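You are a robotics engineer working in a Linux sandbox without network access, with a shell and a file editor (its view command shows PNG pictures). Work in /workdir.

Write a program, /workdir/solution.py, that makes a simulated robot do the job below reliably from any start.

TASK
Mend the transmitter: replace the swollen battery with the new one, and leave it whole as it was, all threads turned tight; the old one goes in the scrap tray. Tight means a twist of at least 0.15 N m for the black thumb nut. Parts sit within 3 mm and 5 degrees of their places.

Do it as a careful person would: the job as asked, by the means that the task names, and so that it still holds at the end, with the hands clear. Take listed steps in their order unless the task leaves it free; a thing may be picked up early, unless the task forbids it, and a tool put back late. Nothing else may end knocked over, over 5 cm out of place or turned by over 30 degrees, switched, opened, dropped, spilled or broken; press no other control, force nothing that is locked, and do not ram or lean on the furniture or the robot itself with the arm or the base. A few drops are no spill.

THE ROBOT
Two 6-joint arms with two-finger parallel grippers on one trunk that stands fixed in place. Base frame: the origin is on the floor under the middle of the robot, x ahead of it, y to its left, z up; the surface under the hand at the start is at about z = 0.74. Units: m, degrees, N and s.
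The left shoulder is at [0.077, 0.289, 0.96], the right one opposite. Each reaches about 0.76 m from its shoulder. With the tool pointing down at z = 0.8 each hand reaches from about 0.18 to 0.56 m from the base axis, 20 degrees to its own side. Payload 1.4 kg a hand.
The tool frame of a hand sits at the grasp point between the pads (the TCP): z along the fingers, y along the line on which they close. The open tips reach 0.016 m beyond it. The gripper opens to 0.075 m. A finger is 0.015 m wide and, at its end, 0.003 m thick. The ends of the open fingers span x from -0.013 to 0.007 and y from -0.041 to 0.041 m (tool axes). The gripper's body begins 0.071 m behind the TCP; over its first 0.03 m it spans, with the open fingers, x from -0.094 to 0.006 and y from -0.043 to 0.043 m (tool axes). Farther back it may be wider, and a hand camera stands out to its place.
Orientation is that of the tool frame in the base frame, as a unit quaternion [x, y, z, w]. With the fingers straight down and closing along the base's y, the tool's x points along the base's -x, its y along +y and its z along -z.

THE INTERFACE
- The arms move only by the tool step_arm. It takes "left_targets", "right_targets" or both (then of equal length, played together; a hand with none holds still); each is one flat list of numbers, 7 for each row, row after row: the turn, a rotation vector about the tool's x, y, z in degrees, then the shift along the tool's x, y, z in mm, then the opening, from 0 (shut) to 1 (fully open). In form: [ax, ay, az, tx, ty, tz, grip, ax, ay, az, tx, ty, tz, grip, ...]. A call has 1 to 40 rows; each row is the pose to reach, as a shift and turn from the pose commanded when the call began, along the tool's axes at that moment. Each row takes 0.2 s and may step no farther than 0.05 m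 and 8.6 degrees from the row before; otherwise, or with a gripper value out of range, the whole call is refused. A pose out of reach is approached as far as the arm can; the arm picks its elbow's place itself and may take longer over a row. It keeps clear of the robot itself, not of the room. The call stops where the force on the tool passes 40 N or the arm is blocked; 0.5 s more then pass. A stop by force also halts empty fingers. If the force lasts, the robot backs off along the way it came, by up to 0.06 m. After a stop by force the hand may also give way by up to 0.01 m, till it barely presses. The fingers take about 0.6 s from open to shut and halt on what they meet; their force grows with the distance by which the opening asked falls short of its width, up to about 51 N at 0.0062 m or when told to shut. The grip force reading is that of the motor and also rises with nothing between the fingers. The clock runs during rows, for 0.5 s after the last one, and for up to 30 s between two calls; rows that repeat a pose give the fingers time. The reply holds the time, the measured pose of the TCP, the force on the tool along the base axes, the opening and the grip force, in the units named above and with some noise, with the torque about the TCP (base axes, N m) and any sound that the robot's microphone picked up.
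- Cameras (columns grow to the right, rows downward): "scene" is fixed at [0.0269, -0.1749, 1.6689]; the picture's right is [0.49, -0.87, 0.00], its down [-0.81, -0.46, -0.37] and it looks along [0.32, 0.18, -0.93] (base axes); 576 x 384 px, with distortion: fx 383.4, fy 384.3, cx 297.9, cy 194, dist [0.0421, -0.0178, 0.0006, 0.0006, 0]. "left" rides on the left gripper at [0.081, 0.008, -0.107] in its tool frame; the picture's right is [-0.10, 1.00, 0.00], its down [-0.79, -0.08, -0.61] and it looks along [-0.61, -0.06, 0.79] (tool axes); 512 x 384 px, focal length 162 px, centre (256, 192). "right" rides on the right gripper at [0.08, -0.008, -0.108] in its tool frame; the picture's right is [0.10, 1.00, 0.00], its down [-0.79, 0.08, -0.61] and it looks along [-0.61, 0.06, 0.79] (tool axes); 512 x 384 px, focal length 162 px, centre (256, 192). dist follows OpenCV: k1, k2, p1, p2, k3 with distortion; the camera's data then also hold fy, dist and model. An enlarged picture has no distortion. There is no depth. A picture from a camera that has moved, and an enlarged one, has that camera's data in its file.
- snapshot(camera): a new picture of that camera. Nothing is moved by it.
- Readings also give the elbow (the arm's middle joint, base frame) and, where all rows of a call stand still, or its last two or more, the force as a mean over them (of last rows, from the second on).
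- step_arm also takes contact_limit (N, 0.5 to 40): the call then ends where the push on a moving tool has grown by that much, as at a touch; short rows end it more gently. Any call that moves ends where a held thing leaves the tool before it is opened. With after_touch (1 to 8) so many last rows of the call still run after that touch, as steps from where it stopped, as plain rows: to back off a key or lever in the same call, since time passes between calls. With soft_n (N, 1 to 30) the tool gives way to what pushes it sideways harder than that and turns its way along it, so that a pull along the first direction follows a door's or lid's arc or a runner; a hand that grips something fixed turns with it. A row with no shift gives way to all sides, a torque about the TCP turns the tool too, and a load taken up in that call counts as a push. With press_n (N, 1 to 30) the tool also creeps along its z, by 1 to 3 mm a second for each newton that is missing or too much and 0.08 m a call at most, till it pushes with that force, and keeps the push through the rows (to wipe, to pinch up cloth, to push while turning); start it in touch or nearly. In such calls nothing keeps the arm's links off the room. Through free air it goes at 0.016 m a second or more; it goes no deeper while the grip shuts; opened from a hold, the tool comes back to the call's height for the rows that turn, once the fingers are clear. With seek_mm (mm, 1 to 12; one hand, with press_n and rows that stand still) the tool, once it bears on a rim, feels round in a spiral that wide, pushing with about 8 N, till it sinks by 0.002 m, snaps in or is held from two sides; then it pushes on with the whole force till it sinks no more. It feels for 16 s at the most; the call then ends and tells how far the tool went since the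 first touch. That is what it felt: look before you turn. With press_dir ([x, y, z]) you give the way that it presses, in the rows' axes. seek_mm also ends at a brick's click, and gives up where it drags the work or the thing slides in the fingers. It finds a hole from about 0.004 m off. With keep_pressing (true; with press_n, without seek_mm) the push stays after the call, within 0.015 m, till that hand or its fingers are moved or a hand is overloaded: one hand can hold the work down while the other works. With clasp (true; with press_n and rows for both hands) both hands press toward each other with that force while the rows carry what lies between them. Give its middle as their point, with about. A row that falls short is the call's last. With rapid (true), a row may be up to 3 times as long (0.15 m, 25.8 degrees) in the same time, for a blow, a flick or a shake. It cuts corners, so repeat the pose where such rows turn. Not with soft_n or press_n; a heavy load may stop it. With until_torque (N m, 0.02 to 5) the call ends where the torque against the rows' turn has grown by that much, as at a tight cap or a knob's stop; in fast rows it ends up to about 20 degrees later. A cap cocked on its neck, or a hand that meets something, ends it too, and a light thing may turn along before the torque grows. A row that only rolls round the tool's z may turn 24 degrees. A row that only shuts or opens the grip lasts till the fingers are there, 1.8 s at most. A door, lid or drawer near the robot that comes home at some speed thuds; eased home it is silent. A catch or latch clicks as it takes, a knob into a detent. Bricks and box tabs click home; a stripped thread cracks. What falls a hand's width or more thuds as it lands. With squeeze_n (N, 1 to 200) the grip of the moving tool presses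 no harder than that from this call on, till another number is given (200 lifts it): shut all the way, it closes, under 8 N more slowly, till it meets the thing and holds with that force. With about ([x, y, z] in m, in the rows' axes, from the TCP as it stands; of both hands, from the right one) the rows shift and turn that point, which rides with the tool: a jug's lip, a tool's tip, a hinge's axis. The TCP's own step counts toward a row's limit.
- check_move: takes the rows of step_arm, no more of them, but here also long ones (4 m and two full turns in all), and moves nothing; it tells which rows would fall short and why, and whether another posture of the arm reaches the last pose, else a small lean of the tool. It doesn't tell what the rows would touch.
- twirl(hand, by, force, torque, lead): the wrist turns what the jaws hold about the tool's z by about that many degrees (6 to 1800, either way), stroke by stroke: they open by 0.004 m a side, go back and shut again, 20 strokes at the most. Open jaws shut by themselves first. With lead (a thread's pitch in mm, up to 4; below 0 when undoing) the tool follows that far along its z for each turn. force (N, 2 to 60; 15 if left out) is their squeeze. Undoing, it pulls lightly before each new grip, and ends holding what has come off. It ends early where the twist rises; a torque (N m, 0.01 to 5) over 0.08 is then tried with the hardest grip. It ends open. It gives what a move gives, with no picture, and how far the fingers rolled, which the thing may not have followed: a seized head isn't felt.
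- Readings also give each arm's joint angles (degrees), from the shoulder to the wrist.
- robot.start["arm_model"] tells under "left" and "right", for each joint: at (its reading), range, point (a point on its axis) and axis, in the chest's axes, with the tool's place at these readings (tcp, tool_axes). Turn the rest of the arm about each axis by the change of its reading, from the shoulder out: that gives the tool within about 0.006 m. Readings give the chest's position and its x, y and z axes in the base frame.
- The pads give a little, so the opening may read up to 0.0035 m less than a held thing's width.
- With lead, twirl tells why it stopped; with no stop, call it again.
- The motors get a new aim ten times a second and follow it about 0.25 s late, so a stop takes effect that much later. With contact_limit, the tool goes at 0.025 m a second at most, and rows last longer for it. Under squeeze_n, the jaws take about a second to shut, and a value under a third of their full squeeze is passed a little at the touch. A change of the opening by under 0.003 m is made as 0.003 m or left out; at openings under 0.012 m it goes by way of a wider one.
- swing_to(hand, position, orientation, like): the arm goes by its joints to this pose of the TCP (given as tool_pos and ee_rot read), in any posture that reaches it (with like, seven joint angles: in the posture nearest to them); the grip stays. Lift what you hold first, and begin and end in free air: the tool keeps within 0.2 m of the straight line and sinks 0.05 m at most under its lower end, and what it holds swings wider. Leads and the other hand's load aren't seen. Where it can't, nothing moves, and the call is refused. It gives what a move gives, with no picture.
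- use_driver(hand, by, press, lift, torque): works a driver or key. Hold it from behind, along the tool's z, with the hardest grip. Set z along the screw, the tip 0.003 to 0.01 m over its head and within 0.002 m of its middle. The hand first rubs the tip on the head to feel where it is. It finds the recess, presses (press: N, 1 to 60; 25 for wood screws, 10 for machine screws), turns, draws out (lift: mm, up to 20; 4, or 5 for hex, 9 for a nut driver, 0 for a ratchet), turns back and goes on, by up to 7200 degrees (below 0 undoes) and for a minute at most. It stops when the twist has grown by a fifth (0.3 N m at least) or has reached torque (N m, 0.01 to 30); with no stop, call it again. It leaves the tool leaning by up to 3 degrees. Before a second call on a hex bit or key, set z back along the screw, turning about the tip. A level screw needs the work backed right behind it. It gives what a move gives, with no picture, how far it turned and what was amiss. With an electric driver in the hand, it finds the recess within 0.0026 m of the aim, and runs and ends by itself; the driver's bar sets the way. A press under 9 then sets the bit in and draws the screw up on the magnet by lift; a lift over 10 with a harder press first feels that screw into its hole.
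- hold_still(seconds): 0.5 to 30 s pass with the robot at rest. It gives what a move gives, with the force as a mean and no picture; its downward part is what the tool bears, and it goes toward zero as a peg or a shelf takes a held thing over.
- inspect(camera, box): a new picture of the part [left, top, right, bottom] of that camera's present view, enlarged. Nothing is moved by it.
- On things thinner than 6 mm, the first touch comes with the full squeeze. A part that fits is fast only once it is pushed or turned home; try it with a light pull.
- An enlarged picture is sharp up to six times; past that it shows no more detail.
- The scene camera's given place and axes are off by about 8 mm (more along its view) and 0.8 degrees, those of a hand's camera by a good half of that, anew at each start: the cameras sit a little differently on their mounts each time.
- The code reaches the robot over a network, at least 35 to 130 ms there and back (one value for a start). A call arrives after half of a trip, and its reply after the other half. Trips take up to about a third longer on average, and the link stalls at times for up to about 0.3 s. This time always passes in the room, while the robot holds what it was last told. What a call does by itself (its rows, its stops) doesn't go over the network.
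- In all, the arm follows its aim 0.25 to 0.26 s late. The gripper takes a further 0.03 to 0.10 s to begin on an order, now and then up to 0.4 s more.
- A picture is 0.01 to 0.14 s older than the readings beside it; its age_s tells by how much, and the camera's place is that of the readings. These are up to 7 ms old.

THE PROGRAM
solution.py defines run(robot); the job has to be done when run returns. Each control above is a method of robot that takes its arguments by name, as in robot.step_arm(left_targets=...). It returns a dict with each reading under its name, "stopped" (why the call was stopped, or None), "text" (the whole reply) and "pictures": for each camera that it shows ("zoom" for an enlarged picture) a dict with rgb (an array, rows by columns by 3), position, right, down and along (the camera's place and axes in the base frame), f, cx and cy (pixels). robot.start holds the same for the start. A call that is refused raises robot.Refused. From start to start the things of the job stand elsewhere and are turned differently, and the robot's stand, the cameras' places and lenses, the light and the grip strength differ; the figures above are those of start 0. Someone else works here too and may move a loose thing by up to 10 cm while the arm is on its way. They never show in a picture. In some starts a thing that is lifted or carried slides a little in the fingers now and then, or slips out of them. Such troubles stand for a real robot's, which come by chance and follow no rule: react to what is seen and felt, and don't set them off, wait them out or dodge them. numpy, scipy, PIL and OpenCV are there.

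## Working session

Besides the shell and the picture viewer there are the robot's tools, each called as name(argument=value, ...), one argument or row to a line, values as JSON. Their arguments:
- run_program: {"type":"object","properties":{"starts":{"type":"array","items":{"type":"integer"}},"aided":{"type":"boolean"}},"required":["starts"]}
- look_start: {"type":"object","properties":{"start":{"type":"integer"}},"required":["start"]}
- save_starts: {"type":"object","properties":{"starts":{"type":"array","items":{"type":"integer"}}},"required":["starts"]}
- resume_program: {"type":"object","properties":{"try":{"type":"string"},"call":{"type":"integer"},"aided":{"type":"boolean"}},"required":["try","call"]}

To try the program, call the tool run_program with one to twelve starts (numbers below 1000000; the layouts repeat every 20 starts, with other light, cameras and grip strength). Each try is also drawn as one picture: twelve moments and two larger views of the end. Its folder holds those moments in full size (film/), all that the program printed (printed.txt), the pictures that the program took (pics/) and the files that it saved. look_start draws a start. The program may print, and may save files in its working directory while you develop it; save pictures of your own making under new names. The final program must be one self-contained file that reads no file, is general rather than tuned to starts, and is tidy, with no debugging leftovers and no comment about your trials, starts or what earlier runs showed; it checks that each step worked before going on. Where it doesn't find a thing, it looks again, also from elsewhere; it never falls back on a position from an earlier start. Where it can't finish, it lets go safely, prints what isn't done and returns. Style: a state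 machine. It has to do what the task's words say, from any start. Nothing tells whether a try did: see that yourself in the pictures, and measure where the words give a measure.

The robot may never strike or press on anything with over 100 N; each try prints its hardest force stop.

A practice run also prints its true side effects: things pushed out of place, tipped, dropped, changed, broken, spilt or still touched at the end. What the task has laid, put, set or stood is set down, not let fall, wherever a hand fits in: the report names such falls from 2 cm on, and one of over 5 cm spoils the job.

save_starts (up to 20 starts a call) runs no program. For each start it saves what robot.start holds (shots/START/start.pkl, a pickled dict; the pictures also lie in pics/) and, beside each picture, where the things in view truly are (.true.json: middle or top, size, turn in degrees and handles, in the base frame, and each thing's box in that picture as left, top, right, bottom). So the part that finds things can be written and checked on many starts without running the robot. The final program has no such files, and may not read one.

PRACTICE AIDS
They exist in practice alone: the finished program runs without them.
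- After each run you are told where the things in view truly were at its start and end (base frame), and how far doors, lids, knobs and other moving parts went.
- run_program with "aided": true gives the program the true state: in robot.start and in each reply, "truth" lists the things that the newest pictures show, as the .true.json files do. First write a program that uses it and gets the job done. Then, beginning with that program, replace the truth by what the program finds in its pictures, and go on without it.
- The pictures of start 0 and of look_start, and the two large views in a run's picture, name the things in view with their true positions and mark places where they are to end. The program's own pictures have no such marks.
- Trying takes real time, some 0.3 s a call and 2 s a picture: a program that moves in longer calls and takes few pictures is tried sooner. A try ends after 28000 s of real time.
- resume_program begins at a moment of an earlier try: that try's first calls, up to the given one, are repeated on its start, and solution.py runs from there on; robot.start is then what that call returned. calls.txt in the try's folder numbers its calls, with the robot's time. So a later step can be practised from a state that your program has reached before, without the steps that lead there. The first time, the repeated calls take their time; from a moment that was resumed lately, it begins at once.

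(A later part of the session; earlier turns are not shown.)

```bash
cd /workdir && cat src/geo.py src/arm.py
```

```text
"""Swap the battery of the transmitter.

Lengths are in mm, angles in degrees, poses are 4x4 matrices in the base frame. The frame of a
thing has its origin in the middle of its underside; on the transmitter, y points to the antennas.
The hand cameras measure every thing by fitting its edges. The job is the state machine in Job.
"""
import itertools

import cv2
import numpy as np
from scipy.spatial import ConvexHull
from scipy.spatial.transform import Rotation

TABLE = 740.0


class Trouble(Exception):
    """A step did not work."""


# ---------------------------------------------------------------- geometry

def pose(R=None, p=(0, 0, 0)):
    T = np.eye(4)
    if R is not None:
        T[:3, :3] = R
    T[:3, 3] = p
    return T


def inv(T):
    return pose(T[:3, :3].T, -T[:3, :3].T @ T[:3, 3])


def turn(vector):
    return cv2.Rodrigues(np.radians(np.asarray(vector, float)))[0]


def turn_of(T):
    return Rotation.from_matrix(T[:3, :3]).as_rotvec(degrees=True)


def flat(x, y, z, yaw=0.0):
    """A level pose, or a stack of them where the arguments are arrays."""
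    x, y, z, yaw = np.broadcast_arrays(x, y, z, np.radians(yaw))
    T = np.zeros(x.shape + (4, 4)) + np.eye(4)
    T[..., 0, 0] = T[..., 1, 1] = np.cos(yaw)
    T[..., 1, 0], T[..., 0, 1] = np.sin(yaw), -np.sin(yaw)
    T[..., :3, 3] = np.stack([x, y, z], -1)
    return T


def raised(T, height):
    return flat(0, 0, height) @ T


def yaw_of(T):
    return np.degrees(np.arctan2(T[1, 0], T[0, 0]))


def tilt_of(T):
    return np.degrees(np.arccos(np.clip(T[2, 2], -1, 1)))


def gap(A, B):
    """The distance of two poses along the table."""
    return np.linalg.norm(A[..., :2, 3] - B[..., :2, 3], axis=-1)


def apply(T, points):
    return np.asarray(points, float) @ np.swapaxes(T[..., :3, :3], -1, -2) + (T[:3, 3] if T.ndim == 2 else T[..., None, :3, 3])


def line(start, goal, step):
    """Poses from start to goal, at most step apart."""
    v, d = turn_of(goal @ inv(start)), goal[:3, 3] - start[:3, 3]
    n = int(np.ceil(max(1, np.linalg.norm(v) / 6.5, np.linalg.norm(d) / step)))
    return np.array([pose(turn(v * k) @ start[:3, :3], start[:3, 3] + d * k) for k in np.arange(1, n + 1) / n])


def box(x, y, w, h, r=0.0, n=3):
    """The outline of a rectangle whose corners are rounded with radius r."""
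    corners = []
    for k, (sx, sy) in enumerate([(1, 1), (-1, 1), (-1, -1), (1, -1)]):
        a = np.radians(90 * k + np.linspace(0, 90, n + 1 if r else 1))
        corners += list(np.c_[x + sx * (w / 2 - r) + r * np.cos(a), y + sy * (h / 2 - r) + r * np.sin(a)])
    return np.array(corners)


def disc(x, y, r, n=24):
    a = np.arange(n) * 2 * np.pi / n
    return np.c_[x + r * np.cos(a), y + r * np.sin(a)]


def at_height(outline, *heights):
    return np.vstack([np.c_[outline, np.full(len(outline), z)] for z in heights])


def solid(points):
    """The bounding planes of a convex body."""
    return np.unique(ConvexHull(points).equations.round(4), axis=0)


def hidden(planes, eye, points):
    """Whether the solid lies between the eye and each point."""
    start, slope = points @ planes[:, :3].T + planes[:, 3] + 0.15, (eye - points) @ planes[:, :3].T
    t = -start / np.where(slope == 0, 1e-9, slope)
    return np.where(slope < 0, t, 0.0).max(1).clip(0) < np.where(slope >= 0, t, 1.0).min(1).clip(None, 1)


DOWN = pose(turn([0, 180, 0]))
from see import *


# ---------------------------------------------------------------- an arm

OPEN, TIPS = 75.0, 16.0
HAND = np.array([44.0, 0.0, 166.3])    # from the wrist's centre to the TCP, in the tool's axes
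MOUNT = (160, 865)                     # the front and the top of the plate that carries the arms
WRIST, UPPER_ARM, FOREARM, SHOULDER = 74.0, 264.0, 252.24, 20.0
LOWEST = np.array([-140, -88, 0, -88, -88, -118])
HIGHEST = np.array([140, 118, 161, 88, 88, 118])
STIFFNESS = np.array([80, 80, 80, 10, 10, 10])    # N m per radian
FRICTION = np.array([0.22, 0.65, 0.48, 0.36, 0.3, 0.38])    # how far an aim must lead a joint to move it
SUBSETS = np.array(list(itertools.product((False, True), repeat=6)))


def finger_shape(width):
    shape = Shape()
    for side in (-1, 1):
        corners = np.array([[-26.4, 0.2, -12], [-6.7, 0.2, 16], [6.5, 0.2, 16], [6.5, 2.75, 16], [6.5, 7.65, -11.5], [6.5, 17.4, -35]])
        corners[:, 1] = side * (width / 2 + corners[:, 1])
        shape.edge(corners[::-side], -LIGHT, 1.5, closed=False)
    return shape


def hand_solids(width):
    solids = [solid(at_height(box(-44, 0, 104, 130), -200, -66))]
    for side in (-1, 1):
        for levels in (((17, -7.5, 3.6), (-11.5, -28, 8.5)), ((-11.5, -28, 8.5), (-70, -85, 34))):
            solids.append(solid([(x, side * (width / 2 + y), z) for z, back, thick in levels for x in (back, 7.3) for y in (-0.6, thick)]))
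    return solids


def hand_points(width):
    """The points of fingers, body and camera that would touch something first."""
    half = [(0, width / 2 + 3, 16), (6.5, width / 2 + 8, -12), (-27, width / 2 + 8, -12), (-55, width / 2 + 15, -42),
            (6.5, width / 2 + 18, -38), (6, 45, -68), (-94, 45, -71), (-100, 45, -150), (50, 15, -115), (80, 22, -90), (102, 22, -110)]
    return np.array([(x, side * y, z) for x, y, z in half for side in (-1, 1)])


class Arm:
    """One arm with its camera.

    Its joints are the base's turn, shoulder, elbow, and the wrist's pitch, swing and roll. `read` is
    the tool's pose by the motors, `tool` the same corrected by what the camera saw. The aims sent to
    the motors lead each joint by its friction, which is learnt on the way."""

    def __init__(self, robot, side, top):
        self.robot, self.side, self.top = robot, side, top
        points = np.array(robot.start['arm_model'][side]['point']) + robot.start['chest position']
        self.base = 1000 * np.append(points[0, :2], points[1, 2])
        self.lean, self.lift = np.eye(3), 0.0
        self.band = np.array([-FRICTION, FRICTION])
        self.grip, self.load, self.held, self.heard = OPEN, None, None, ''
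        self.note(robot.start)
        self.aim = self.q
        self.mount, self.mount_quality = inv(self.read) @ View(robot.start['pictures'][side]).told, 0.5

    def note(self, reply):
        self.reply = reply
        self.heard += ''.join(line for line in reply['text'].splitlines() if line.startswith('heard'))
        self.read = pose(Rotation.from_quat(reply[self.side + '_ee_rot']).as_matrix(), 1000 * np.array(reply[self.side + '_tool_pos']))
        self.q = self.inverse(self.read, exact=False)
        self.width = 1000 * reply[self.side + '_grip_width']

    # Kinematics.

    def forward(self, q):
        base, shoulder, elbow, pitch, swing, roll = q
        angles = np.array([shoulder, shoulder + elbow, shoulder + elbow + pitch - 166.24])
        lengths, a = np.array([UPPER_ARM, FOREARM, -WRIST]), np.radians(angles)
        wrist = pose(turn([0, angles[2], 0]) @ turn([swing, 0, 0]) @ turn([0, 0, roll]), (SHOULDER + lengths @ np.sin(a), 0, lengths @ np.cos(a)))
        return flat(*self.base, base) @ wrist @ DOWN @ pose(None, HAND)

    def inverse(self, T, exact=True):
        """The joints for a pose or a stack of poses; the elbow is negative where it is out of reach."""
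        w = T[..., :3, 3] - T[..., :3, :3] @ HAND - self.base
        base = np.arctan2(w[..., 1], w[..., 0])
        R = (flat(0, 0, 0, -np.degrees(base)) @ T @ DOWN)[..., :3, :3]
        pitch = np.arctan2(R[..., 0, 2], R[..., 2, 2])
        x, z = np.hypot(w[..., 0], w[..., 1]) - SHOULDER + WRIST * np.sin(pitch), w[..., 2] + WRIST * np.cos(pitch)
        cosine = (x ** 2 + z ** 2 - UPPER_ARM ** 2 - FOREARM ** 2) / (2 * UPPER_ARM * FOREARM)
        elbow = np.arccos(cosine.clip(-1, 1)) - exact * (cosine - 1).clip(0)
        shoulder = np.arctan2(x, z) - np.arctan2(FOREARM * np.sin(elbow), UPPER_ARM + FOREARM * np.cos(elbow))
        return np.degrees(np.stack([base, shoulder, elbow, pitch - shoulder - elbow + np.radians(166.24),
                                    -np.arcsin(R[..., 1, 2].clip(-1, 1)), np.arctan2(R[..., 1, 0], R[..., 1, 1])], -1))

    def jacobian(self, q):
        T = self.forward(q)
        moved = [self.forward(q + 0.01 * d) for d in np.eye(6)]
        return 100 * np.array([np.r_[M[:3, 3] - T[:3, 3], turn_of(M @ inv(T))] for M in moved]).T

    def bearing(self, T):
        return np.degrees(np.arctan2(T[..., 1, 3] - self.base[1], T[..., 0, 3] - self.base[0]))

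    def leaning(self, T):
        """The turn by which the tool truly differs from its reading at T."""
        R = flat(0, 0, 0, self.bearing(T))[..., :3, :3]
        return R @ self.lean @ np.swapaxes(R, -1, -2)

    def true(self, read):
        return pose(self.leaning(read) @ read[:3, :3], read[:3, 3] + (0, 0, self.lift))

    @property
    def tool(self):
        return self.true(self.read)

    @property
    def eye(self):
        return self.tool @ self.mount

    def joints_for(self, T):
        read = raised(T, -self.lift)
        read[..., :3, :3] = np.swapaxes(self.leaning(T), -1, -2) @ T[..., :3, :3]
        return self.inverse(read)

    def spare(self, T):
        """How far the joints are from their ends at T; a stretched elbow counts as one."""
        q = self.joints_for(T)
        return np.minimum((q - LOWEST) * (1, 1, 0.3, 1, 1, 1), HIGHEST - q).min(-1)

    def level(self, seen, height):
        """Correct lean and lift from a level thing at that height, seen at this pose by the camera."""
        R = turn([0, 0, self.bearing(self.read)])
        self.lean = R.T @ turn(np.degrees(np.cross((self.eye @ seen)[:3, 2], [0, 0, 1]))) @ R @ self.lean
        self.lift += height - (self.eye @ seen)[2, 3]

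    # Motion.

    def send(self, aims, grips=None, **options):
        """Play joint aims, a row for each or more where they lie far apart. False if it was stopped."""
        rows, last, pace = [], self.aim, 3 if options.get('rapid') else 1
        for q, grip in zip(aims, grips or [self.grip] * len(aims)):
            q = q.clip(LOWEST + (1, 1, 3, 1, 1, 1), HIGHEST - 1)
            D = inv(self.forward(last)) @ self.forward(q)
            n = int(max(np.linalg.norm(turn_of(D)) / 8.2, np.linalg.norm(D[:3, 3]) / 46) / pace) + 1
            rows += [(last + (q - last) * k / n, grip) for k in range(1, n + 1)]
            last = q
        for k in range(0, len(rows), 40):
            origin, numbers, before = inv(self.forward(self.aim)), [], (self.aim, self.grip)
            for self.aim, self.grip in rows[k:k + 40]:
                D = origin @ self.forward(self.aim)
                numbers += [float(x) for x in (*turn_of(D), *D[:3, 3], self.grip / OPEN)]
            try:
                self.note(self.robot.step_arm(**{self.side + '_targets': numbers}, **options))
            except self.robot.Refused as refusal:
                self.aim, self.grip = before
                raise Trouble(f'a move was refused: {refusal}')
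            trace_move(self)
            if self.reply['stopped'] or 'out of reach' in self.reply['text']:
                self.aim = self.q
                return False
        return True

    def aims_for(self, route, push=None):
        """Aims that take the joints along the route while the tool pushes with that force and torque."""
        q, lead, aims = self.q, (self.aim - self.q).clip(*self.band), []
        for goal in route:
            lead = np.where(goal - q > 0.015, self.band[1], np.where(goal - q < -0.015, self.band[0], lead))
            torque = 0 if push is None else self.jacobian(goal).T @ (np.array(push) * ([0.18 / np.pi] * 3 + [1] * 3))
            q = goal
            aims.append(q + lead + np.degrees(torque / STIFFNESS))
        return aims

    def route(self, poses):
        if self.spare(poses).min() < 0.5:
            raise Trouble(f'the {self.side} arm cannot reach {poses[-1][:3, 3].round()}')
        return list(self.joints_for(poses))

    def go(self, route, learn=0.0, push=None, **options):
        start, aims = self.q, self.aims_for(route, push)
        whole = self.send(aims + aims[-1:] * (learn > 0), **options)
        if self.has_lost_load():
            raise Trouble(f'the {self.load.name} has left the fingers')
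        if not whole:
            raise Trouble(f'the {self.side} arm was stopped: {self.reply["stopped"]}')
        last = route[-1] - ([start] + route)[-2]
        for edge, way in zip(self.band, (-1, 1)):
            lead = way * (way * (self.aim - self.q)).clip(-0.5 * FRICTION, 3 * FRICTION)
            edge += learn * (way * last > 0.015) * (lead - edge)
        self.band[1] = np.maximum(self.band[1], self.band[0] + 0.4 * FRICTION)

    def move(self, goal, step=20.0, **options):
        self.go(self.route(line(self.tool, goal, step)), **options)

    def nudge(self, goal, learn=0.9):
        """A fine move. Each joint that moves adds an error, more so when it turns back: use the best few."""
        weights = np.array([1, 1, 0.6, 0.7, 0.7, 1.1])
        J = self.jacobian(self.q) * weights[:, None]
        wanted = J @ (self.route(goal[None])[0] - self.q)
        lead, options = self.aim - self.q - self.band.mean(0), []
        for subset in SUBSETS:
            d = np.linalg.lstsq(J * subset + 0.0, wanted, rcond=1e-4)[0] * subset
            scatter = np.linalg.norm(J, axis=0) * FRICTION * np.where(d * lead > 0, 0.06, 0.2) * subset
            options.append((np.sum((J @ d - wanted) ** 2) + np.sum(scatter ** 2) + 0.3 * np.sum(d.clip(-1, 1) ** 2), d))
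        d = min(options, key=lambda option: option[0])[1]
        if d.any():
            self.go([self.q + d / 2, self.q + d], learn)
        return d.any()

    def settle(self, goal, within=0.8):
        for _ in range(4):
            if np.linalg.norm((goal[:3, 3] - self.tool[:3, 3]) * (1, 1, 0.7)) < within and np.linalg.norm(turn_of(goal @ inv(self.tool))) < 1.2 * within:
                return
            if not self.nudge(goal):
                return

    def post(self, bearing, radius=300, height=280):
        """A pose high above the table; the bearing counts away from the other arm."""
        return flat(*self.base[:2], TABLE, bearing * np.sign(self.base[1])) @ flat(radius, 0, height) @ pose(turn([0, -10, 0])) @ DOWN

    def travel(self, goal, height):
        """Go to the goal by way of that height, in an arc round the arm's base that keeps a load level."""
        step, ends = 28 if self.load else 42, (self.tool, goal)
        a, b = (np.array([np.linalg.norm(T[:2, 3] - self.base[:2]), self.bearing(T), T[2, 3], self.joints_for(T)[[0, 5]].sum()]) for T in ends)
        slants = [flat(0, 0, 0, -yaw) @ pose(T[:3, :3]) for T, yaw in zip(ends, (a[3], b[3]))]
        change = turn_of(slants[1] @ inv(slants[0]))
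        n = int(max(np.linalg.norm((goal - self.tool)[:3, 3]) / step, np.hypot(b[3] - a[3], np.linalg.norm(change)) / 7)) + 2
        arc = []
        for k in np.linspace(0, 1, n + 1):
            k -= np.sin(2 * np.pi * k) / 12
            radius, bearing, z, yaw = a + (b - a) * k
            arc.append(flat(*self.base[:2], max(z, height), bearing) @ flat(radius, 0, 0, yaw - bearing) @ pose(turn(k * change)) @ slants[0])
        arc = self.drawn_in(np.array(arc))
        self.go(self.route(np.concatenate([line(self.tool, arc[0], step), arc[1:], line(arc[-1], goal, step / 2)])), learn=0.3)

    def drawn_in(self, path):
        """The path, drawn in towards the arm's base where it is out of reach or meets something tall."""
        points = np.vstack([hand_points(self.grip)] + ([apply(self.held, self.load.corners())] if self.load else []))
        depths = np.arange(0, 250, 3.0)

        def drawn(depth):
            moved = path + 0 * depth[..., None, None]
            moved[..., :3, 3] -= flat(0, 0, 0, self.bearing(path))[:, :3, 0] * depth[..., None]
            return moved

        choices = drawn(depths[:, None] + np.zeros(len(path)))
        needed = depths[((self.joints_for(choices)[..., 2] > 10) & self.top.clear(apply(choices, points))).argmax(0)]
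        steps = np.arange(len(path))
        return drawn((needed - 30 * (np.abs(steps - steps[:, None]) - 1).clip(0)).max(1))

    def touch_down(self, most):
        """Sink in small steps till the tool is borne. False if it meets nothing within that depth."""
        for _ in range(int(most / 3) + 1):
            before, aim = self.read[2, 3], self.aim
            step = self.inverse(raised(self.read, -3)) - self.q
            lead = np.where(step > 0.015, np.maximum(aim - self.q, self.band[1]), np.where(step < -0.015, np.minimum(aim - self.q, self.band[0]), aim - self.q))
            if not self.send([self.q + lead + step]):
                raise Trouble(f'the {self.side} arm was stopped: {self.reply["stopped"]}')
            if before - self.read[2, 3] < 0.9:
                return True
        return False

    def press(self, force):
        """Push straight down from where the tool is, and ease off again."""
        self.send(self.aims_for([self.q], (0, 0, -force, 0, 0, 0)) * 2)
        self.send(self.aims_for([self.q]))

    def twist(self):
        """The torque that the roll joint gives beyond its friction."""
        lead = (self.aim - self.q)[5]
        return np.radians(abs(lead - np.clip(lead, *self.band[:, 5]))) * STIFFNESS[5]

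    # The fingers.

    def jaws(self, order, width, **options):
        """Give the fingers an order, with the arm at ease, and wait till they have come to that width."""
        aim = self.q + (self.aim - self.q).clip(*self.band)
        for _ in range(4):
            self.send([aim], [order], **options)
            if abs(self.width - width) < 1.8:
                break

    def open(self, width):
        self.jaws(width, width)

    def shut(self, thing):
        self.heard = ''
        self.jaws(0, thing.width_in_hand, squeeze_n=thing.squeeze)
        if abs(self.width - thing.width_in_hand) > 3:
            raise Trouble(f'the fingers have missed the {thing.name}')

    def has_lost_load(self):
        return self.load is not None and self.width < self.load.width_in_hand - 3.5

    # The camera.

    def picture(self, points=None, margin=10):
        """The whole view, or the part that holds these points enlarged."""
        if points is None:
            return View(self.robot.snapshot(camera=self.side)['pictures'][self.side])
        P = apply(inv(self.eye), points)
        uv = P[:, :2] / np.maximum(P[:, 2:], 20) * 162 + (256, 192)
        low, high = (uv.min(0) - margin).clip(0, (512, 384)), (uv.max(0) + margin).clip(0, (512, 384))
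        half = min(256, max((high[0] - low[0]) / 2, (high[1] - low[1]) * 2 / 3, 44)) * np.array([1, 0.75])
        middle = ((low + high) / 2).clip(half, (512, 384) - half)
        corners = [int(round(x)) for x in (*(middle - half), *(middle + half))]
        return View(self.robot.inspect(camera=self.side, box=corners)['pictures']['zoom'])

    def covers(self, thing=None):
        """What hides a thing from the camera: the hand and its load."""
        back = inv(self.mount)
        return [(hand_solids(self.width), back)] + ([(self.load.cover, back @ self.held)] if self.load not in (None, thing) else [])

    def calibrate(self):
        """Find where the camera truly sits from the outline of the fingers."""
        shape = finger_shape(self.width)
        view = self.picture(apply(self.tool, shape.points), 16)
        T, quality = fit(view, shape, inv(self.mount), (), (15, 15, 15, 0.6, 0.6, 0.6), (40, 30, 20, 14, 10, 7, 5, 3, 3))
        trace('calibrate', self.side, quality)
        if quality > self.mount_quality:
            self.mount, self.mount_quality = inv(T), quality
```

```bash
cd /workdir && cat src/see.py src/things.py
```

```text
from geo import *


# ---------------------------------------------------------------- seeing

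# Weights of red, green and blue under which the inside of an edge is brighter than its outside.
LIGHT = np.array([1, 1, 1]) / 3
WHITE = np.array([0.7, 0.3, 0.0])
BLUE = np.array([0.0, -1.0, 0.72])
ORANGE = np.array([1.0, 0.0, -1.0])
GREEN = np.array([-0.5, 1.0, -0.5])
RED = np.array([1.0, -1.0, 0.0])
BEIGE = np.array([0.0, 1.0, -0.75])


class View:
    """A picture of a hand camera."""

    def __init__(self, picture):
        self.rgb, self.f = picture['rgb'], picture['f']
        self.centre = np.array([picture['cx'], picture['cy']]) - 0.5
        axes = np.array([picture['right'], picture['down'], picture['along']]).T
        self.told = pose(Rotation.from_matrix(axes).as_matrix(), 1000 * np.array(picture['position']))
        self.size = np.array(self.rgb.shape[1::-1])
        self.blurs = {}

    def smooth(self, sigma):
        if sigma not in self.blurs:
            self.blurs[sigma] = cv2.GaussianBlur(self.rgb.astype(np.float32), (0, 0), sigma)
        return self.blurs[sigma]

    def project(self, points):
        return points[..., :2] / np.maximum(points[..., 2:], 1.0) * self.f + self.centre

    def shows(self, points, covers=()):
        """Which points lie in the picture and behind none of the covers: pairs of solids and their pose."""
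        uv = self.project(points)
        ok = (points[:, 2] > 20) & (uv > 3).all(1) & (uv < self.size - 4).all(1)
        for solids, T in covers:
            back = inv(T)
            for planes in solids:
                ok[ok] = ~hidden(planes, back[:3, 3], apply(back, points[ok]))
        return ok

    def mask(self, colour):
        """The pixels of a named colour, told by the logarithms of their ratios."""
        r, g, b = np.log(self.smooth(0.6) + 4).transpose(2, 0, 1)
        warm, cold, bright = r - g, b - g, np.maximum(r, np.maximum(g, b))
        top = (warm < -0.13) & (cold > 0.08) & (cold < 0.42)
        bright -= np.median(bright[top]) if top.mean() > 0.05 else 5.1
        return {'table': top & (bright > -1.1),
                'white': (np.abs(warm) < 0.12) & (np.abs(cold) < 0.12) & (bright > -0.35),
                'orange': (warm > 0.3) & (warm < 0.95) & (cold < -0.45),
                'green': (warm < -0.15) & (cold < -0.1),
                'red': (warm > 0.6) & (cold > -0.35),
                'blue': (cold > 0.52) & (cold + warm > 0.1),
                'black': bright < -1.15}[colour]

    def blobs(self, colour):
        """The ray to each patch of a colour, and its area at unit distance."""
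        _, _, stats, middles = cv2.connectedComponentsWithStats(self.mask(colour).astype(np.uint8))
        return [(np.append((uv - self.centre) / self.f, 1), area / self.f ** 2)
                for uv, area in zip(middles[1:], stats[1:, 4]) if area >= 6]


def sample(image, uv):
    uv = uv.astype(np.float32)
    return cv2.remap(image, uv[..., 0], uv[..., 1], cv2.INTER_LINEAR, borderMode=cv2.BORDER_REPLICATE)


class Shape:
    """What a thing looks like: edge points, bodies that show a silhouette, and solids that hide."""

    def __init__(self):
        self.points, self.tangents, self.contrasts = np.zeros((3, 0, 3))
        self.bodies, self.solids = [], []

    def edge(self, corners, contrast, step=3.0, closed=True):
        for a, b in zip(corners, np.roll(corners, -1, 0) if closed else corners[1:]):
            length = np.linalg.norm(b - a)
            n = max(1, round(length / step))
            self.points = np.vstack([self.points, a + (b - a) * (np.arange(n)[:, None] + 0.5) / n])
            self.tangents = np.vstack([self.tangents, np.tile((b - a) / length, (n, 1))])
            self.contrasts = np.vstack([self.contrasts, np.tile(contrast, (n, 1))])
        return self

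    def loop(self, outline, z, contrast, step=3.0):
        return self.edge(at_height(outline, z), contrast, step)

    def body(self, corners, contrast, step=1.5):
        self.bodies.append((corners, contrast, step))
        return self

    def block(self, outline, bottom, top):
        self.solids.append(solid(at_height(outline, bottom, top)))
        return self

    def add(self, other, T):
        self.points = np.vstack([self.points, apply(T, other.points)])
        self.tangents = np.vstack([self.tangents, other.tangents @ T[:3, :3].T])
        self.contrasts = np.vstack([self.contrasts, other.contrasts])
        self.bodies += [(apply(T, corners), *rest) for corners, *rest in other.bodies]
        self.solids += [planes @ inv(T) for planes in other.solids]
        return self

    def seen_from(self, eye):
        """The shape with the silhouettes of its bodies turned into edges."""
        seen = Shape().add(self, np.eye(4))
        for corners, contrast, step in self.bodies:
            ahead = corners.mean(0) - eye
            right = np.cross(ahead, [0.01, 0.02, 1.0])
            rays = (corners - eye) @ np.array([right, np.cross(right, ahead), ahead]).T
            seen.edge(corners[ConvexHull(rays[:, :2] / rays[:, 2:]).vertices], contrast, step)
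        return seen


def edges_in(view, shape, T, covers=()):
    """The visible edge points of a shape at T: their indices, pixels and inward normals."""
    points = apply(T, shape.points)
    i = np.flatnonzero(view.shows(points, [(shape.solids, T), *covers]))
    uv = view.project(points[i])
    along = view.project(points[i] + 0.1 * shape.tangents[i] @ T[:3, :3].T) - uv
    return i, uv, np.c_[along[:, 1], -along[:, 0]] / (np.linalg.norm(along, axis=1)[:, None] + 1e-9)


def match(view, uv, normals, contrasts, reach):
    """The offset along each normal to the nearest good edge, and its strength."""
    step = 0.5 if reach <= 8 else 1.0
    s = np.arange(-reach - 2 * step, reach + 2.01 * step, step)
    colours = sample(view.smooth(0.7 if reach <= 8 else 1.2), uv[:, None] + s[None, :, None] * normals[:, None])
    level = np.einsum('nsc,nc->ns', colours, contrasts)
    rise = (level[:, 2:] - level[:, :-2]) / (2 * step)
    a, b, c, s = rise[:, :-2], rise[:, 1:-1], rise[:, 2:], s[2:-2]
    merit = np.where((b >= a) & (b > c), np.sqrt(b.clip(0)) * np.exp(-0.5 * (s / (0.7 * reach)) ** 2), 0)
    n, k = np.arange(len(uv)), merit.argmax(1)
    a, b, c = a[n, k], b[n, k], c[n, k]
    offset = s[k] + step * 0.5 * (a - c) / np.minimum(a - 2 * b + c, -1e-6)
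    return offset.clip(-reach, reach), np.where(merit[n, k] > 0, b, 0)


def fit(view, shape, start, covers, doubt, reaches=(14, 10, 7, 5, 3, 3)):
    """The pose, in the camera's frame, that lays the shape on the picture's edges, and the share that fits.

    doubt tells how far the start may be off in each shift and turn, along the shape's axes."""
    T, firm = start, 1 / np.square(doubt)
    for reach in reaches:
        i, uv, normals = edges_in(view, shape, T, covers)
        if len(i) < 8:
            return T, 0.0
        offset, strength = match(view, uv, normals, shape.contrasts[i], reach)
        found, trust = uv + offset[:, None] * normals, (strength / 4).clip(0, 1) ** 2
        for _ in range(5):
            P = apply(T, shape.points[i])
            error = ((found - view.project(P)) * normals).sum(1)
            slope = np.c_[normals, -(normals * P[:, :2]).sum(1) / P[:, 2]] * view.f / P[:, 2:] @ T[:3, :3]
            J = np.c_[slope, np.radians(np.cross(shape.points[i], slope))]
            weight = trust * (P[:, 2] / view.f / (1 + (error / (0.25 * reach)) ** 2) / 0.6) ** 2
            back = inv(T) @ start
            d = np.linalg.solve(J.T @ (J * weight[:, None]) + np.diag(firm),
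                                J.T @ (weight * error) + firm * np.r_[back[:3, 3], turn_of(back)])
            T = T @ pose(turn(d[3:]), d[:3])
    return T, float(np.mean(trust * (np.abs(error) < np.maximum(1.3, 0.5 * view.f / P[:, 2]))))


def scan(view, shape, T, span, yaws):
    """The likeliest poses of the shape within span of T in its own plane, turned by any of the yaws."""
    middle = shape.seen_from(inv(T)[:3, 3]).points
    scale = view.f / max(apply(T, middle.mean(0))[2], 20)
    step = max(1.0, min(3.0, np.linalg.norm(middle.std(0)) / 8), 1.5 / scale)
    sigma = round(max(1.0, 0.6 * step * scale), 1)
    gx, gy = (cv2.Sobel(view.smooth(sigma), -1, *d) * sigma / 8 for d in ((1, 0), (0, 1)))
    s = np.arange(-np.ceil(span / step), np.ceil(span / step) + 1) * step
    shifts = np.array([(x, y, 0) for x in s for y in s if np.hypot(x, y) <= span + step])
    found = []
    for yaw in yaws:
        S = T @ flat(0, 0, 0, yaw)
        seen = shape.seen_from(inv(S)[:3, 3])
        i, _, normals = edges_in(view, seen, S)
        if len(i) < 8:
            continue
        some = np.linspace(0, len(i) - 1, min(len(i), 160)).astype(int)
        i, normals = i[some], normals[some]
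        uv = view.project(apply(S, seen.points[i]) + (shifts @ S[:3, :3].T)[:, None])
        rise = np.einsum('snc,nc->sn', sample(gx, uv) * normals[:, :1] + sample(gy, uv) * normals[:, 1:], seen.contrasts[i])
        rise[((uv < 0) | (uv > view.size)).any(2)] = 0
        score = np.tanh(rise / 12).mean(1)
        found.append((score.max(), S @ pose(None, shifts[score.argmax()])))
    return [S for _, S in sorted(found, key=lambda f: -f[0])[:3]]


def locate(view, shape, guess, covers, doubt, span=0, yaws=(0,)):
    """The best fit of the shape near a guess, and its quality."""
    best, starts = (guess, 0.0), scan(view, shape, guess, span, yaws) if span else [guess]
    for again in (False, True):
        for start in scan(view, shape, best[0], 8, (-3, 0, 3)) if again else starts:
            found = fit(view, shape.seen_from(inv(start)[:3, 3]), start, covers, doubt)
            if found[1] > best[1] + 0.1 * again:
                best = found
            if best[1] > 0.8:
                return best
    return best
from arm import *


# ---------------------------------------------------------------- the things

STICKS, STUDS = [(-58, 16), (58, 16)], [(-62, -40), (62, -40)]
RIM = box(0, 0, 190, 130, 23.6, 4)
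LUG = box(0, -2.5, 15, 14)
ANY = 99.0


def grasp(x, y, z, yaw, tilt=0, sideways=0):
    """The tool's pose with the fingertips at a point. A positive tilt lowers the camera."""
    return flat(x, y, z, yaw) @ pose(turn([sideways, 0, 0]) @ turn([0, -tilt, 0])) @ DOWN @ pose(None, (0, 0, -TIPS))


def turned(profile):
    """The corners of a round body with these radii at these heights."""
    return np.vstack([at_height(disc(0, 0, radius), z) for radius, z in profile])


def plate_shape():
    shape = Shape().loop(RIM, 5, WHITE, 4).loop(box(0, 27.9, 47.8, 33.8), 5, -LIGHT)
    shape.loop(box(0, -32, 43.2, 18.3), 5, -np.array([0, 0.3, 0.7]))
    for x in range(-18, 19, 6):
        shape.loop(box(x, -55, 1.85, 7.9), 5, -LIGHT, 4)
    for x, y in STICKS:
        shape.loop(disc(x, y, 21.9), 5, -LIGHT)
    return shape.block(LUG, 5, 23)


def housing_shape():
    shape = Shape().loop(RIM, 34, WHITE, 4).loop(box(0, 0, 183.5, 123.6, 20.3, 4), 34, -LIGHT, 4)
    for x, y in STICKS:
        shape.body(at_height(box(x, y, 36, 36, 3, 2), 6.6, 26.8), -LIGHT, 3)
    for x, y, w, h in ((0, 63.5, 150, 2.5), (0, -63.5, 150, 2.5), (93.5, 0, 2.5, 90), (-93.5, 0, 2.5, 90)):
        shape.block(box(x, y, w, h), 0, 33.5)
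    return shape


def board_shape():
    shape = Shape().loop(box(0, 0, 56.1, 117, 3, 2), 1.7, GREEN).loop(box(0, 28, 40.25, 26.3), 16, LIGHT, 2)
    return shape.block(box(0, 28, 45, 31), 2, 15.5).block(box(0, -32, 40, 16), 4, 18)


def battery_shape():
    return Shape().loop(box(0, 26.9, 33.2, 13.2), 18, RED, 2)


class Thing:
    """Something that is looked at. Its place is 'loose', 'seat', 'tray' or 'hand'."""

    middle = (0, 0)                   # of its outline
    doubt = (ANY, ANY, 8, 5, 5, ANY)  # of its pose before a look
    yaws = range(0, 360, 6)           # that look different
    patch_span = 16                   # how far its middle may be from that of its colour
    sight = 250                       # within which it shows how the camera leans
    pose, place, spot = None, 'loose', None

    def dots(self):
        """Points all over the underside."""
        axes = [middle + np.linspace(-size, size, size // 40 + 2) / 2 for middle, size in zip(self.middle, self.size)]
        return np.array(list(itertools.product(*axes, [0])))

    def corners(self, margin=0):
        return at_height(box(*self.middle, self.size[0] + 2 * margin, self.size[1] + 2 * margin), 0, self.size[2])

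    def distance(self, T, points):
        """How far the points are from the outline of the thing at T."""
        beyond = np.abs(apply(inv(T), points)[..., :2] - self.middle) - np.array(self.size[:2]) / 2
        return np.linalg.norm(beyond.clip(0), axis=-1)


class Tray(Thing):
    name, size, floor = 'scrap tray', (130, 110, 28), 4
    colour, patch, patch_span = 'red', (14000, 14), 30    # area and height of what shows that colour
    shape = Shape().body(at_height(box(0, 0, 130, 110, 8), 0, 28), RED, 4)
    yaws, sight = range(0, 180, 6), 0


class Part(Thing):
    """Something that is handled. It has a seat in the transmitter and engages `entry` above it."""

    place, fast, squeeze, snaps, play = 'seat', True, 30, False, 0.5
    doubt_in_hand, far_grasps, sunk, lead_in = (5, 5, 5, 5, 5, 5), [], 0, 45

    def __init__(self, name, x=0, y=0):
        self.name, self.seat = name, flat(x, y, self.level)
        self.cover = [solid(self.corners())]


class Round(Part):
    doubt, yaws, sight = (ANY, ANY, 3, 1, 1, 0.1), (0,), 0
    keys = np.zeros((1, 3))
    grasps = [(grasp(0, 0, 0, yaw), 0) for yaw in range(0, 360, 30)]    # each with its cost
    doubt_in_hand, opening = (1, 1, 1.5, 1, 1, 0.1), 38

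    def __init__(self, *arguments):
        super().__init__(*arguments)
        self.cover = [solid(corners) for corners, _, _ in self.shape.bodies]


class Knob(Round):
    size, level, entry, width_in_hand = (25, 25, 18), 41, 9, 23.5
    colour, patch = 'blue', (700, 12)
    shape = Shape().body(turned([(10.95, -0.3), (12.6, 15), (12.6, 16.3), (9.5, 18)]), BLUE)
    sunk, snaps, ground, squeeze, forces = 3, True, -2, 25, (8, 14, 20, 26)


class Nut(Round):
    size, level, entry, width_in_hand = (23, 23, 14), 39, 13, 21.2
    colour, patch = 'black', (550, 9)
    shape = Shape().body(turned([(11.15, 3.8), (11.15, 13)]), -LIGHT)
    sunk, squeeze, full_turn, turned = 4.8, 25, 2100, 0


class Plate(Part):
    size, level, entry, width_in_hand, opening, squeeze = (190, 130, 23), 34, 18, 15.3, 30, 200
    colour, patch, patch_span = 'white', (18000, 5), 45
    shape, keys = plate_shape(), at_height(STUDS, 0)
    grasps = [(grasp(0, -2.5, 9.5, 90, 20), 0)]

    def __init__(self, name):
        super().__init__(name)
        self.cover = [solid(at_height(RIM, 0, 5))]


class Board(Part):
    size, level, entry, width_in_hand, opening = (56, 117, 18), 26, 8, 45.3, 58
    colour, patch, patch_span = 'green', (3500, 2), 30
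    shape, keys = board_shape(), at_height([(12, -53), (-22, 53)], 0)
    grasps = [(grasp(0, 28, 4 + tilt / 8, 90, tilt), tilt / 4) for tilt in (0, 8, 16)]


class Pad(Part):
    size, level, entry, width_in_hand, opening, squeeze = (46, 24, 17), 27.7, 5, 40, 56, 10
    colour, patch = 'orange', (1200, 10)
    shape = Shape().body(np.vstack([at_height(box(0, 0, 46.3, 24.25), 0, 3.5), at_height(box(0, 0, 41, 17), 16.3)]), ORANGE, 2)
    doubt, yaws, sight = (ANY, ANY, 2, 2, 2, ANY), range(0, 180, 6), 0
    keys = at_height(box(0, 0, 46, 24), 0)
    grasps = [(grasp(0, 0, 6, yaw, tilt), tilt / 4) for yaw in (90, 270) for tilt in (0, 15)]


class Battery(Part):
    size, level, entry, width_in_hand, opening = (36, 70, 18), 5, 8, 36, 52
    grasps = [(grasp(0, 0, 5 + abs(tilt) / 10, yaw, tilt), abs(tilt) / 4) for yaw in (90, 270) for tilt in (-12, 0, 12, 24)]
    keys, snaps, ground, play, sunk = at_height(box(0, 0, 26, 50), 0), True, 0, 0.7, 1
    forces = (16, 22, 28)
    far_grasps = [(grasp(0, -way * y, 7, 90 * way, tilt), tilt / 3) for way in (1, -1) for y, tilt in ((8, 28), (14, 33), (20, 37), (22, 42))]
    far_grasps += [(grasp(0, 0, 8 + tilt / 15, yaw, tilt, sideways), 20 + tilt / 4) for yaw in (90, 270) for tilt in (0, 12, 24) for sideways in (-14, 14)]


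class NewBattery(Battery):
    colour, patch, place, fast, squeeze = 'green', (2400, 14), 'loose', False, 200
    shape = battery_shape().body(np.vstack([at_height(box(0, 0, 34, 68), 0, 18), at_height(box(0, 0, 36, 70, 1.5, 1), 1, 17)]), GREEN, 2)


class OldBattery(Battery):
    colour, patch, patch_span = 'red', (420, 18), 34
    shape = battery_shape().loop(box(0, 0, 36, 70, 1.5, 1), 17, BEIGE, 3).loop(disc(0, -19.9, 11.2) * (1, 0.91), 19.3, -LIGHT)


class Transmitter(Thing):
    name, size, middle = 'transmitter', (194, 205, 59), (0, 37.5)
    colour, patch, patch_span = 'orange', (800, 42), 42
    housing = housing_shape()
    width_in_hand, opening, squeeze, cover = 14.8, 30, 200, []
    grasps = [(grasp(0, -2.5, 43.5, yaw, tilt), tilt / 4) for yaw in range(0, 360, 90) for tilt in (0, 10, 20, 30)]

    def __init__(self):
        self.knobs = [Knob('stick knob', *xy) for xy in STICKS]
        self.nuts = [Nut('thumb nut', *xy) for xy in STUDS]
        self.plate, self.board, self.pad = Plate('face plate'), Board('screen board'), Pad('key pad', 0, -32)
        self.old, self.new = OldBattery('swollen battery'), NewBattery('new battery')
        self.parts = self.knobs + self.nuts + [self.plate, self.pad, self.board, self.old, self.new]

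    @property
    def shape(self):
        if self.plate.place != 'seat':
            shape = Shape().add(self.housing, np.eye(4))
            return shape.add(self.board.shape, self.board.seat) if self.board.place == 'seat' else shape
        shape = Shape().add(self.plate.shape, self.plate.seat)
        shape.solids += [part.cover[0] @ inv(part.seat) for part in self.knobs + self.nuts if part.place == 'seat']
        return shape


class Top:
    """A map of the table's top in cells of 10 mm, each judged from the nearest view of it."""

    CELLS = np.stack(np.meshgrid(np.arange(0, 1000, 10), np.arange(-800, 810, 10), TABLE, indexing='ij'), -1)[:, :, 0]

    def __init__(self):
        self.range = np.full(self.CELLS.shape[:2], 900.0)
        self.bare, self.white = np.zeros((2, *self.range.shape), bool)
        self.to_edge, self.to_tall = self.range.copy(), self.range.copy()

    def note(self, view, eye, covers, transmitter):
        points = apply(inv(eye), self.CELLS)
        distance = np.linalg.norm(points, axis=2)
        seen = view.shows(points.reshape(-1, 3), covers).reshape(distance.shape) & (distance < self.range)
        u, v = view.project(points[seen]).round().astype(int).T
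        self.range[seen], self.bare[seen], self.white[seen] = distance[seen], view.mask('table')[v, u], view.mask('white')[v, u]
        self.white[transmitter.plate.distance(transmitter.pose, self.CELLS) < 50] = False
        _, patches, stats, _ = cv2.connectedComponentsWithStats(cv2.morphologyEx(self.bare.astype(np.uint8), cv2.MORPH_OPEN, np.ones((5, 5))))
        top = self.hull(np.isin(patches, 1 + np.flatnonzero(stats[1:, 4] > 150))) * (self.CELLS[..., 0] > MOUNT[0] - 10)
        tall = cv2.morphologyEx((self.white * top).astype(np.uint8), cv2.MORPH_CLOSE, np.ones((7, 7))) * ~self.bare
        tall = cv2.morphologyEx(tall, cv2.MORPH_OPEN, np.ones((5, 5)))
        self.to_edge, self.to_tall = (10 * cv2.distanceTransform(free, cv2.DIST_L2, 5).clip(0, 90) for free in (top, 1 - tall))

    @staticmethod
    def hull(mask):
        filled = np.zeros(mask.shape, np.uint8)
        return cv2.fillConvexPoly(filled, cv2.convexHull(cv2.findNonZero(mask.astype(np.uint8))), 1) if mask.any() else filled

    @staticmethod
    def at(field, points):
        i, j = np.moveaxis((points[..., :2] / 10 + (0.5, 80.5)).astype(int).clip(0, np.array(field.shape) - 1), -1, 0)
        return field[i, j]

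    def clear(self, points):
        """Whether a set of points keeps off what is tall."""
        return self.at(self.to_tall, points).min(-1) > 15

    def bears(self, points):
        return (self.at(self.to_edge, points) > 0) & (self.at(self.to_tall, points) > 0)

    def block(self, points):
        """Lay nothing more at these points."""
        near = np.linalg.norm(self.CELLS[:, :, None] - points, axis=3).min(2) < 20
        self.to_edge[near] = 1
```

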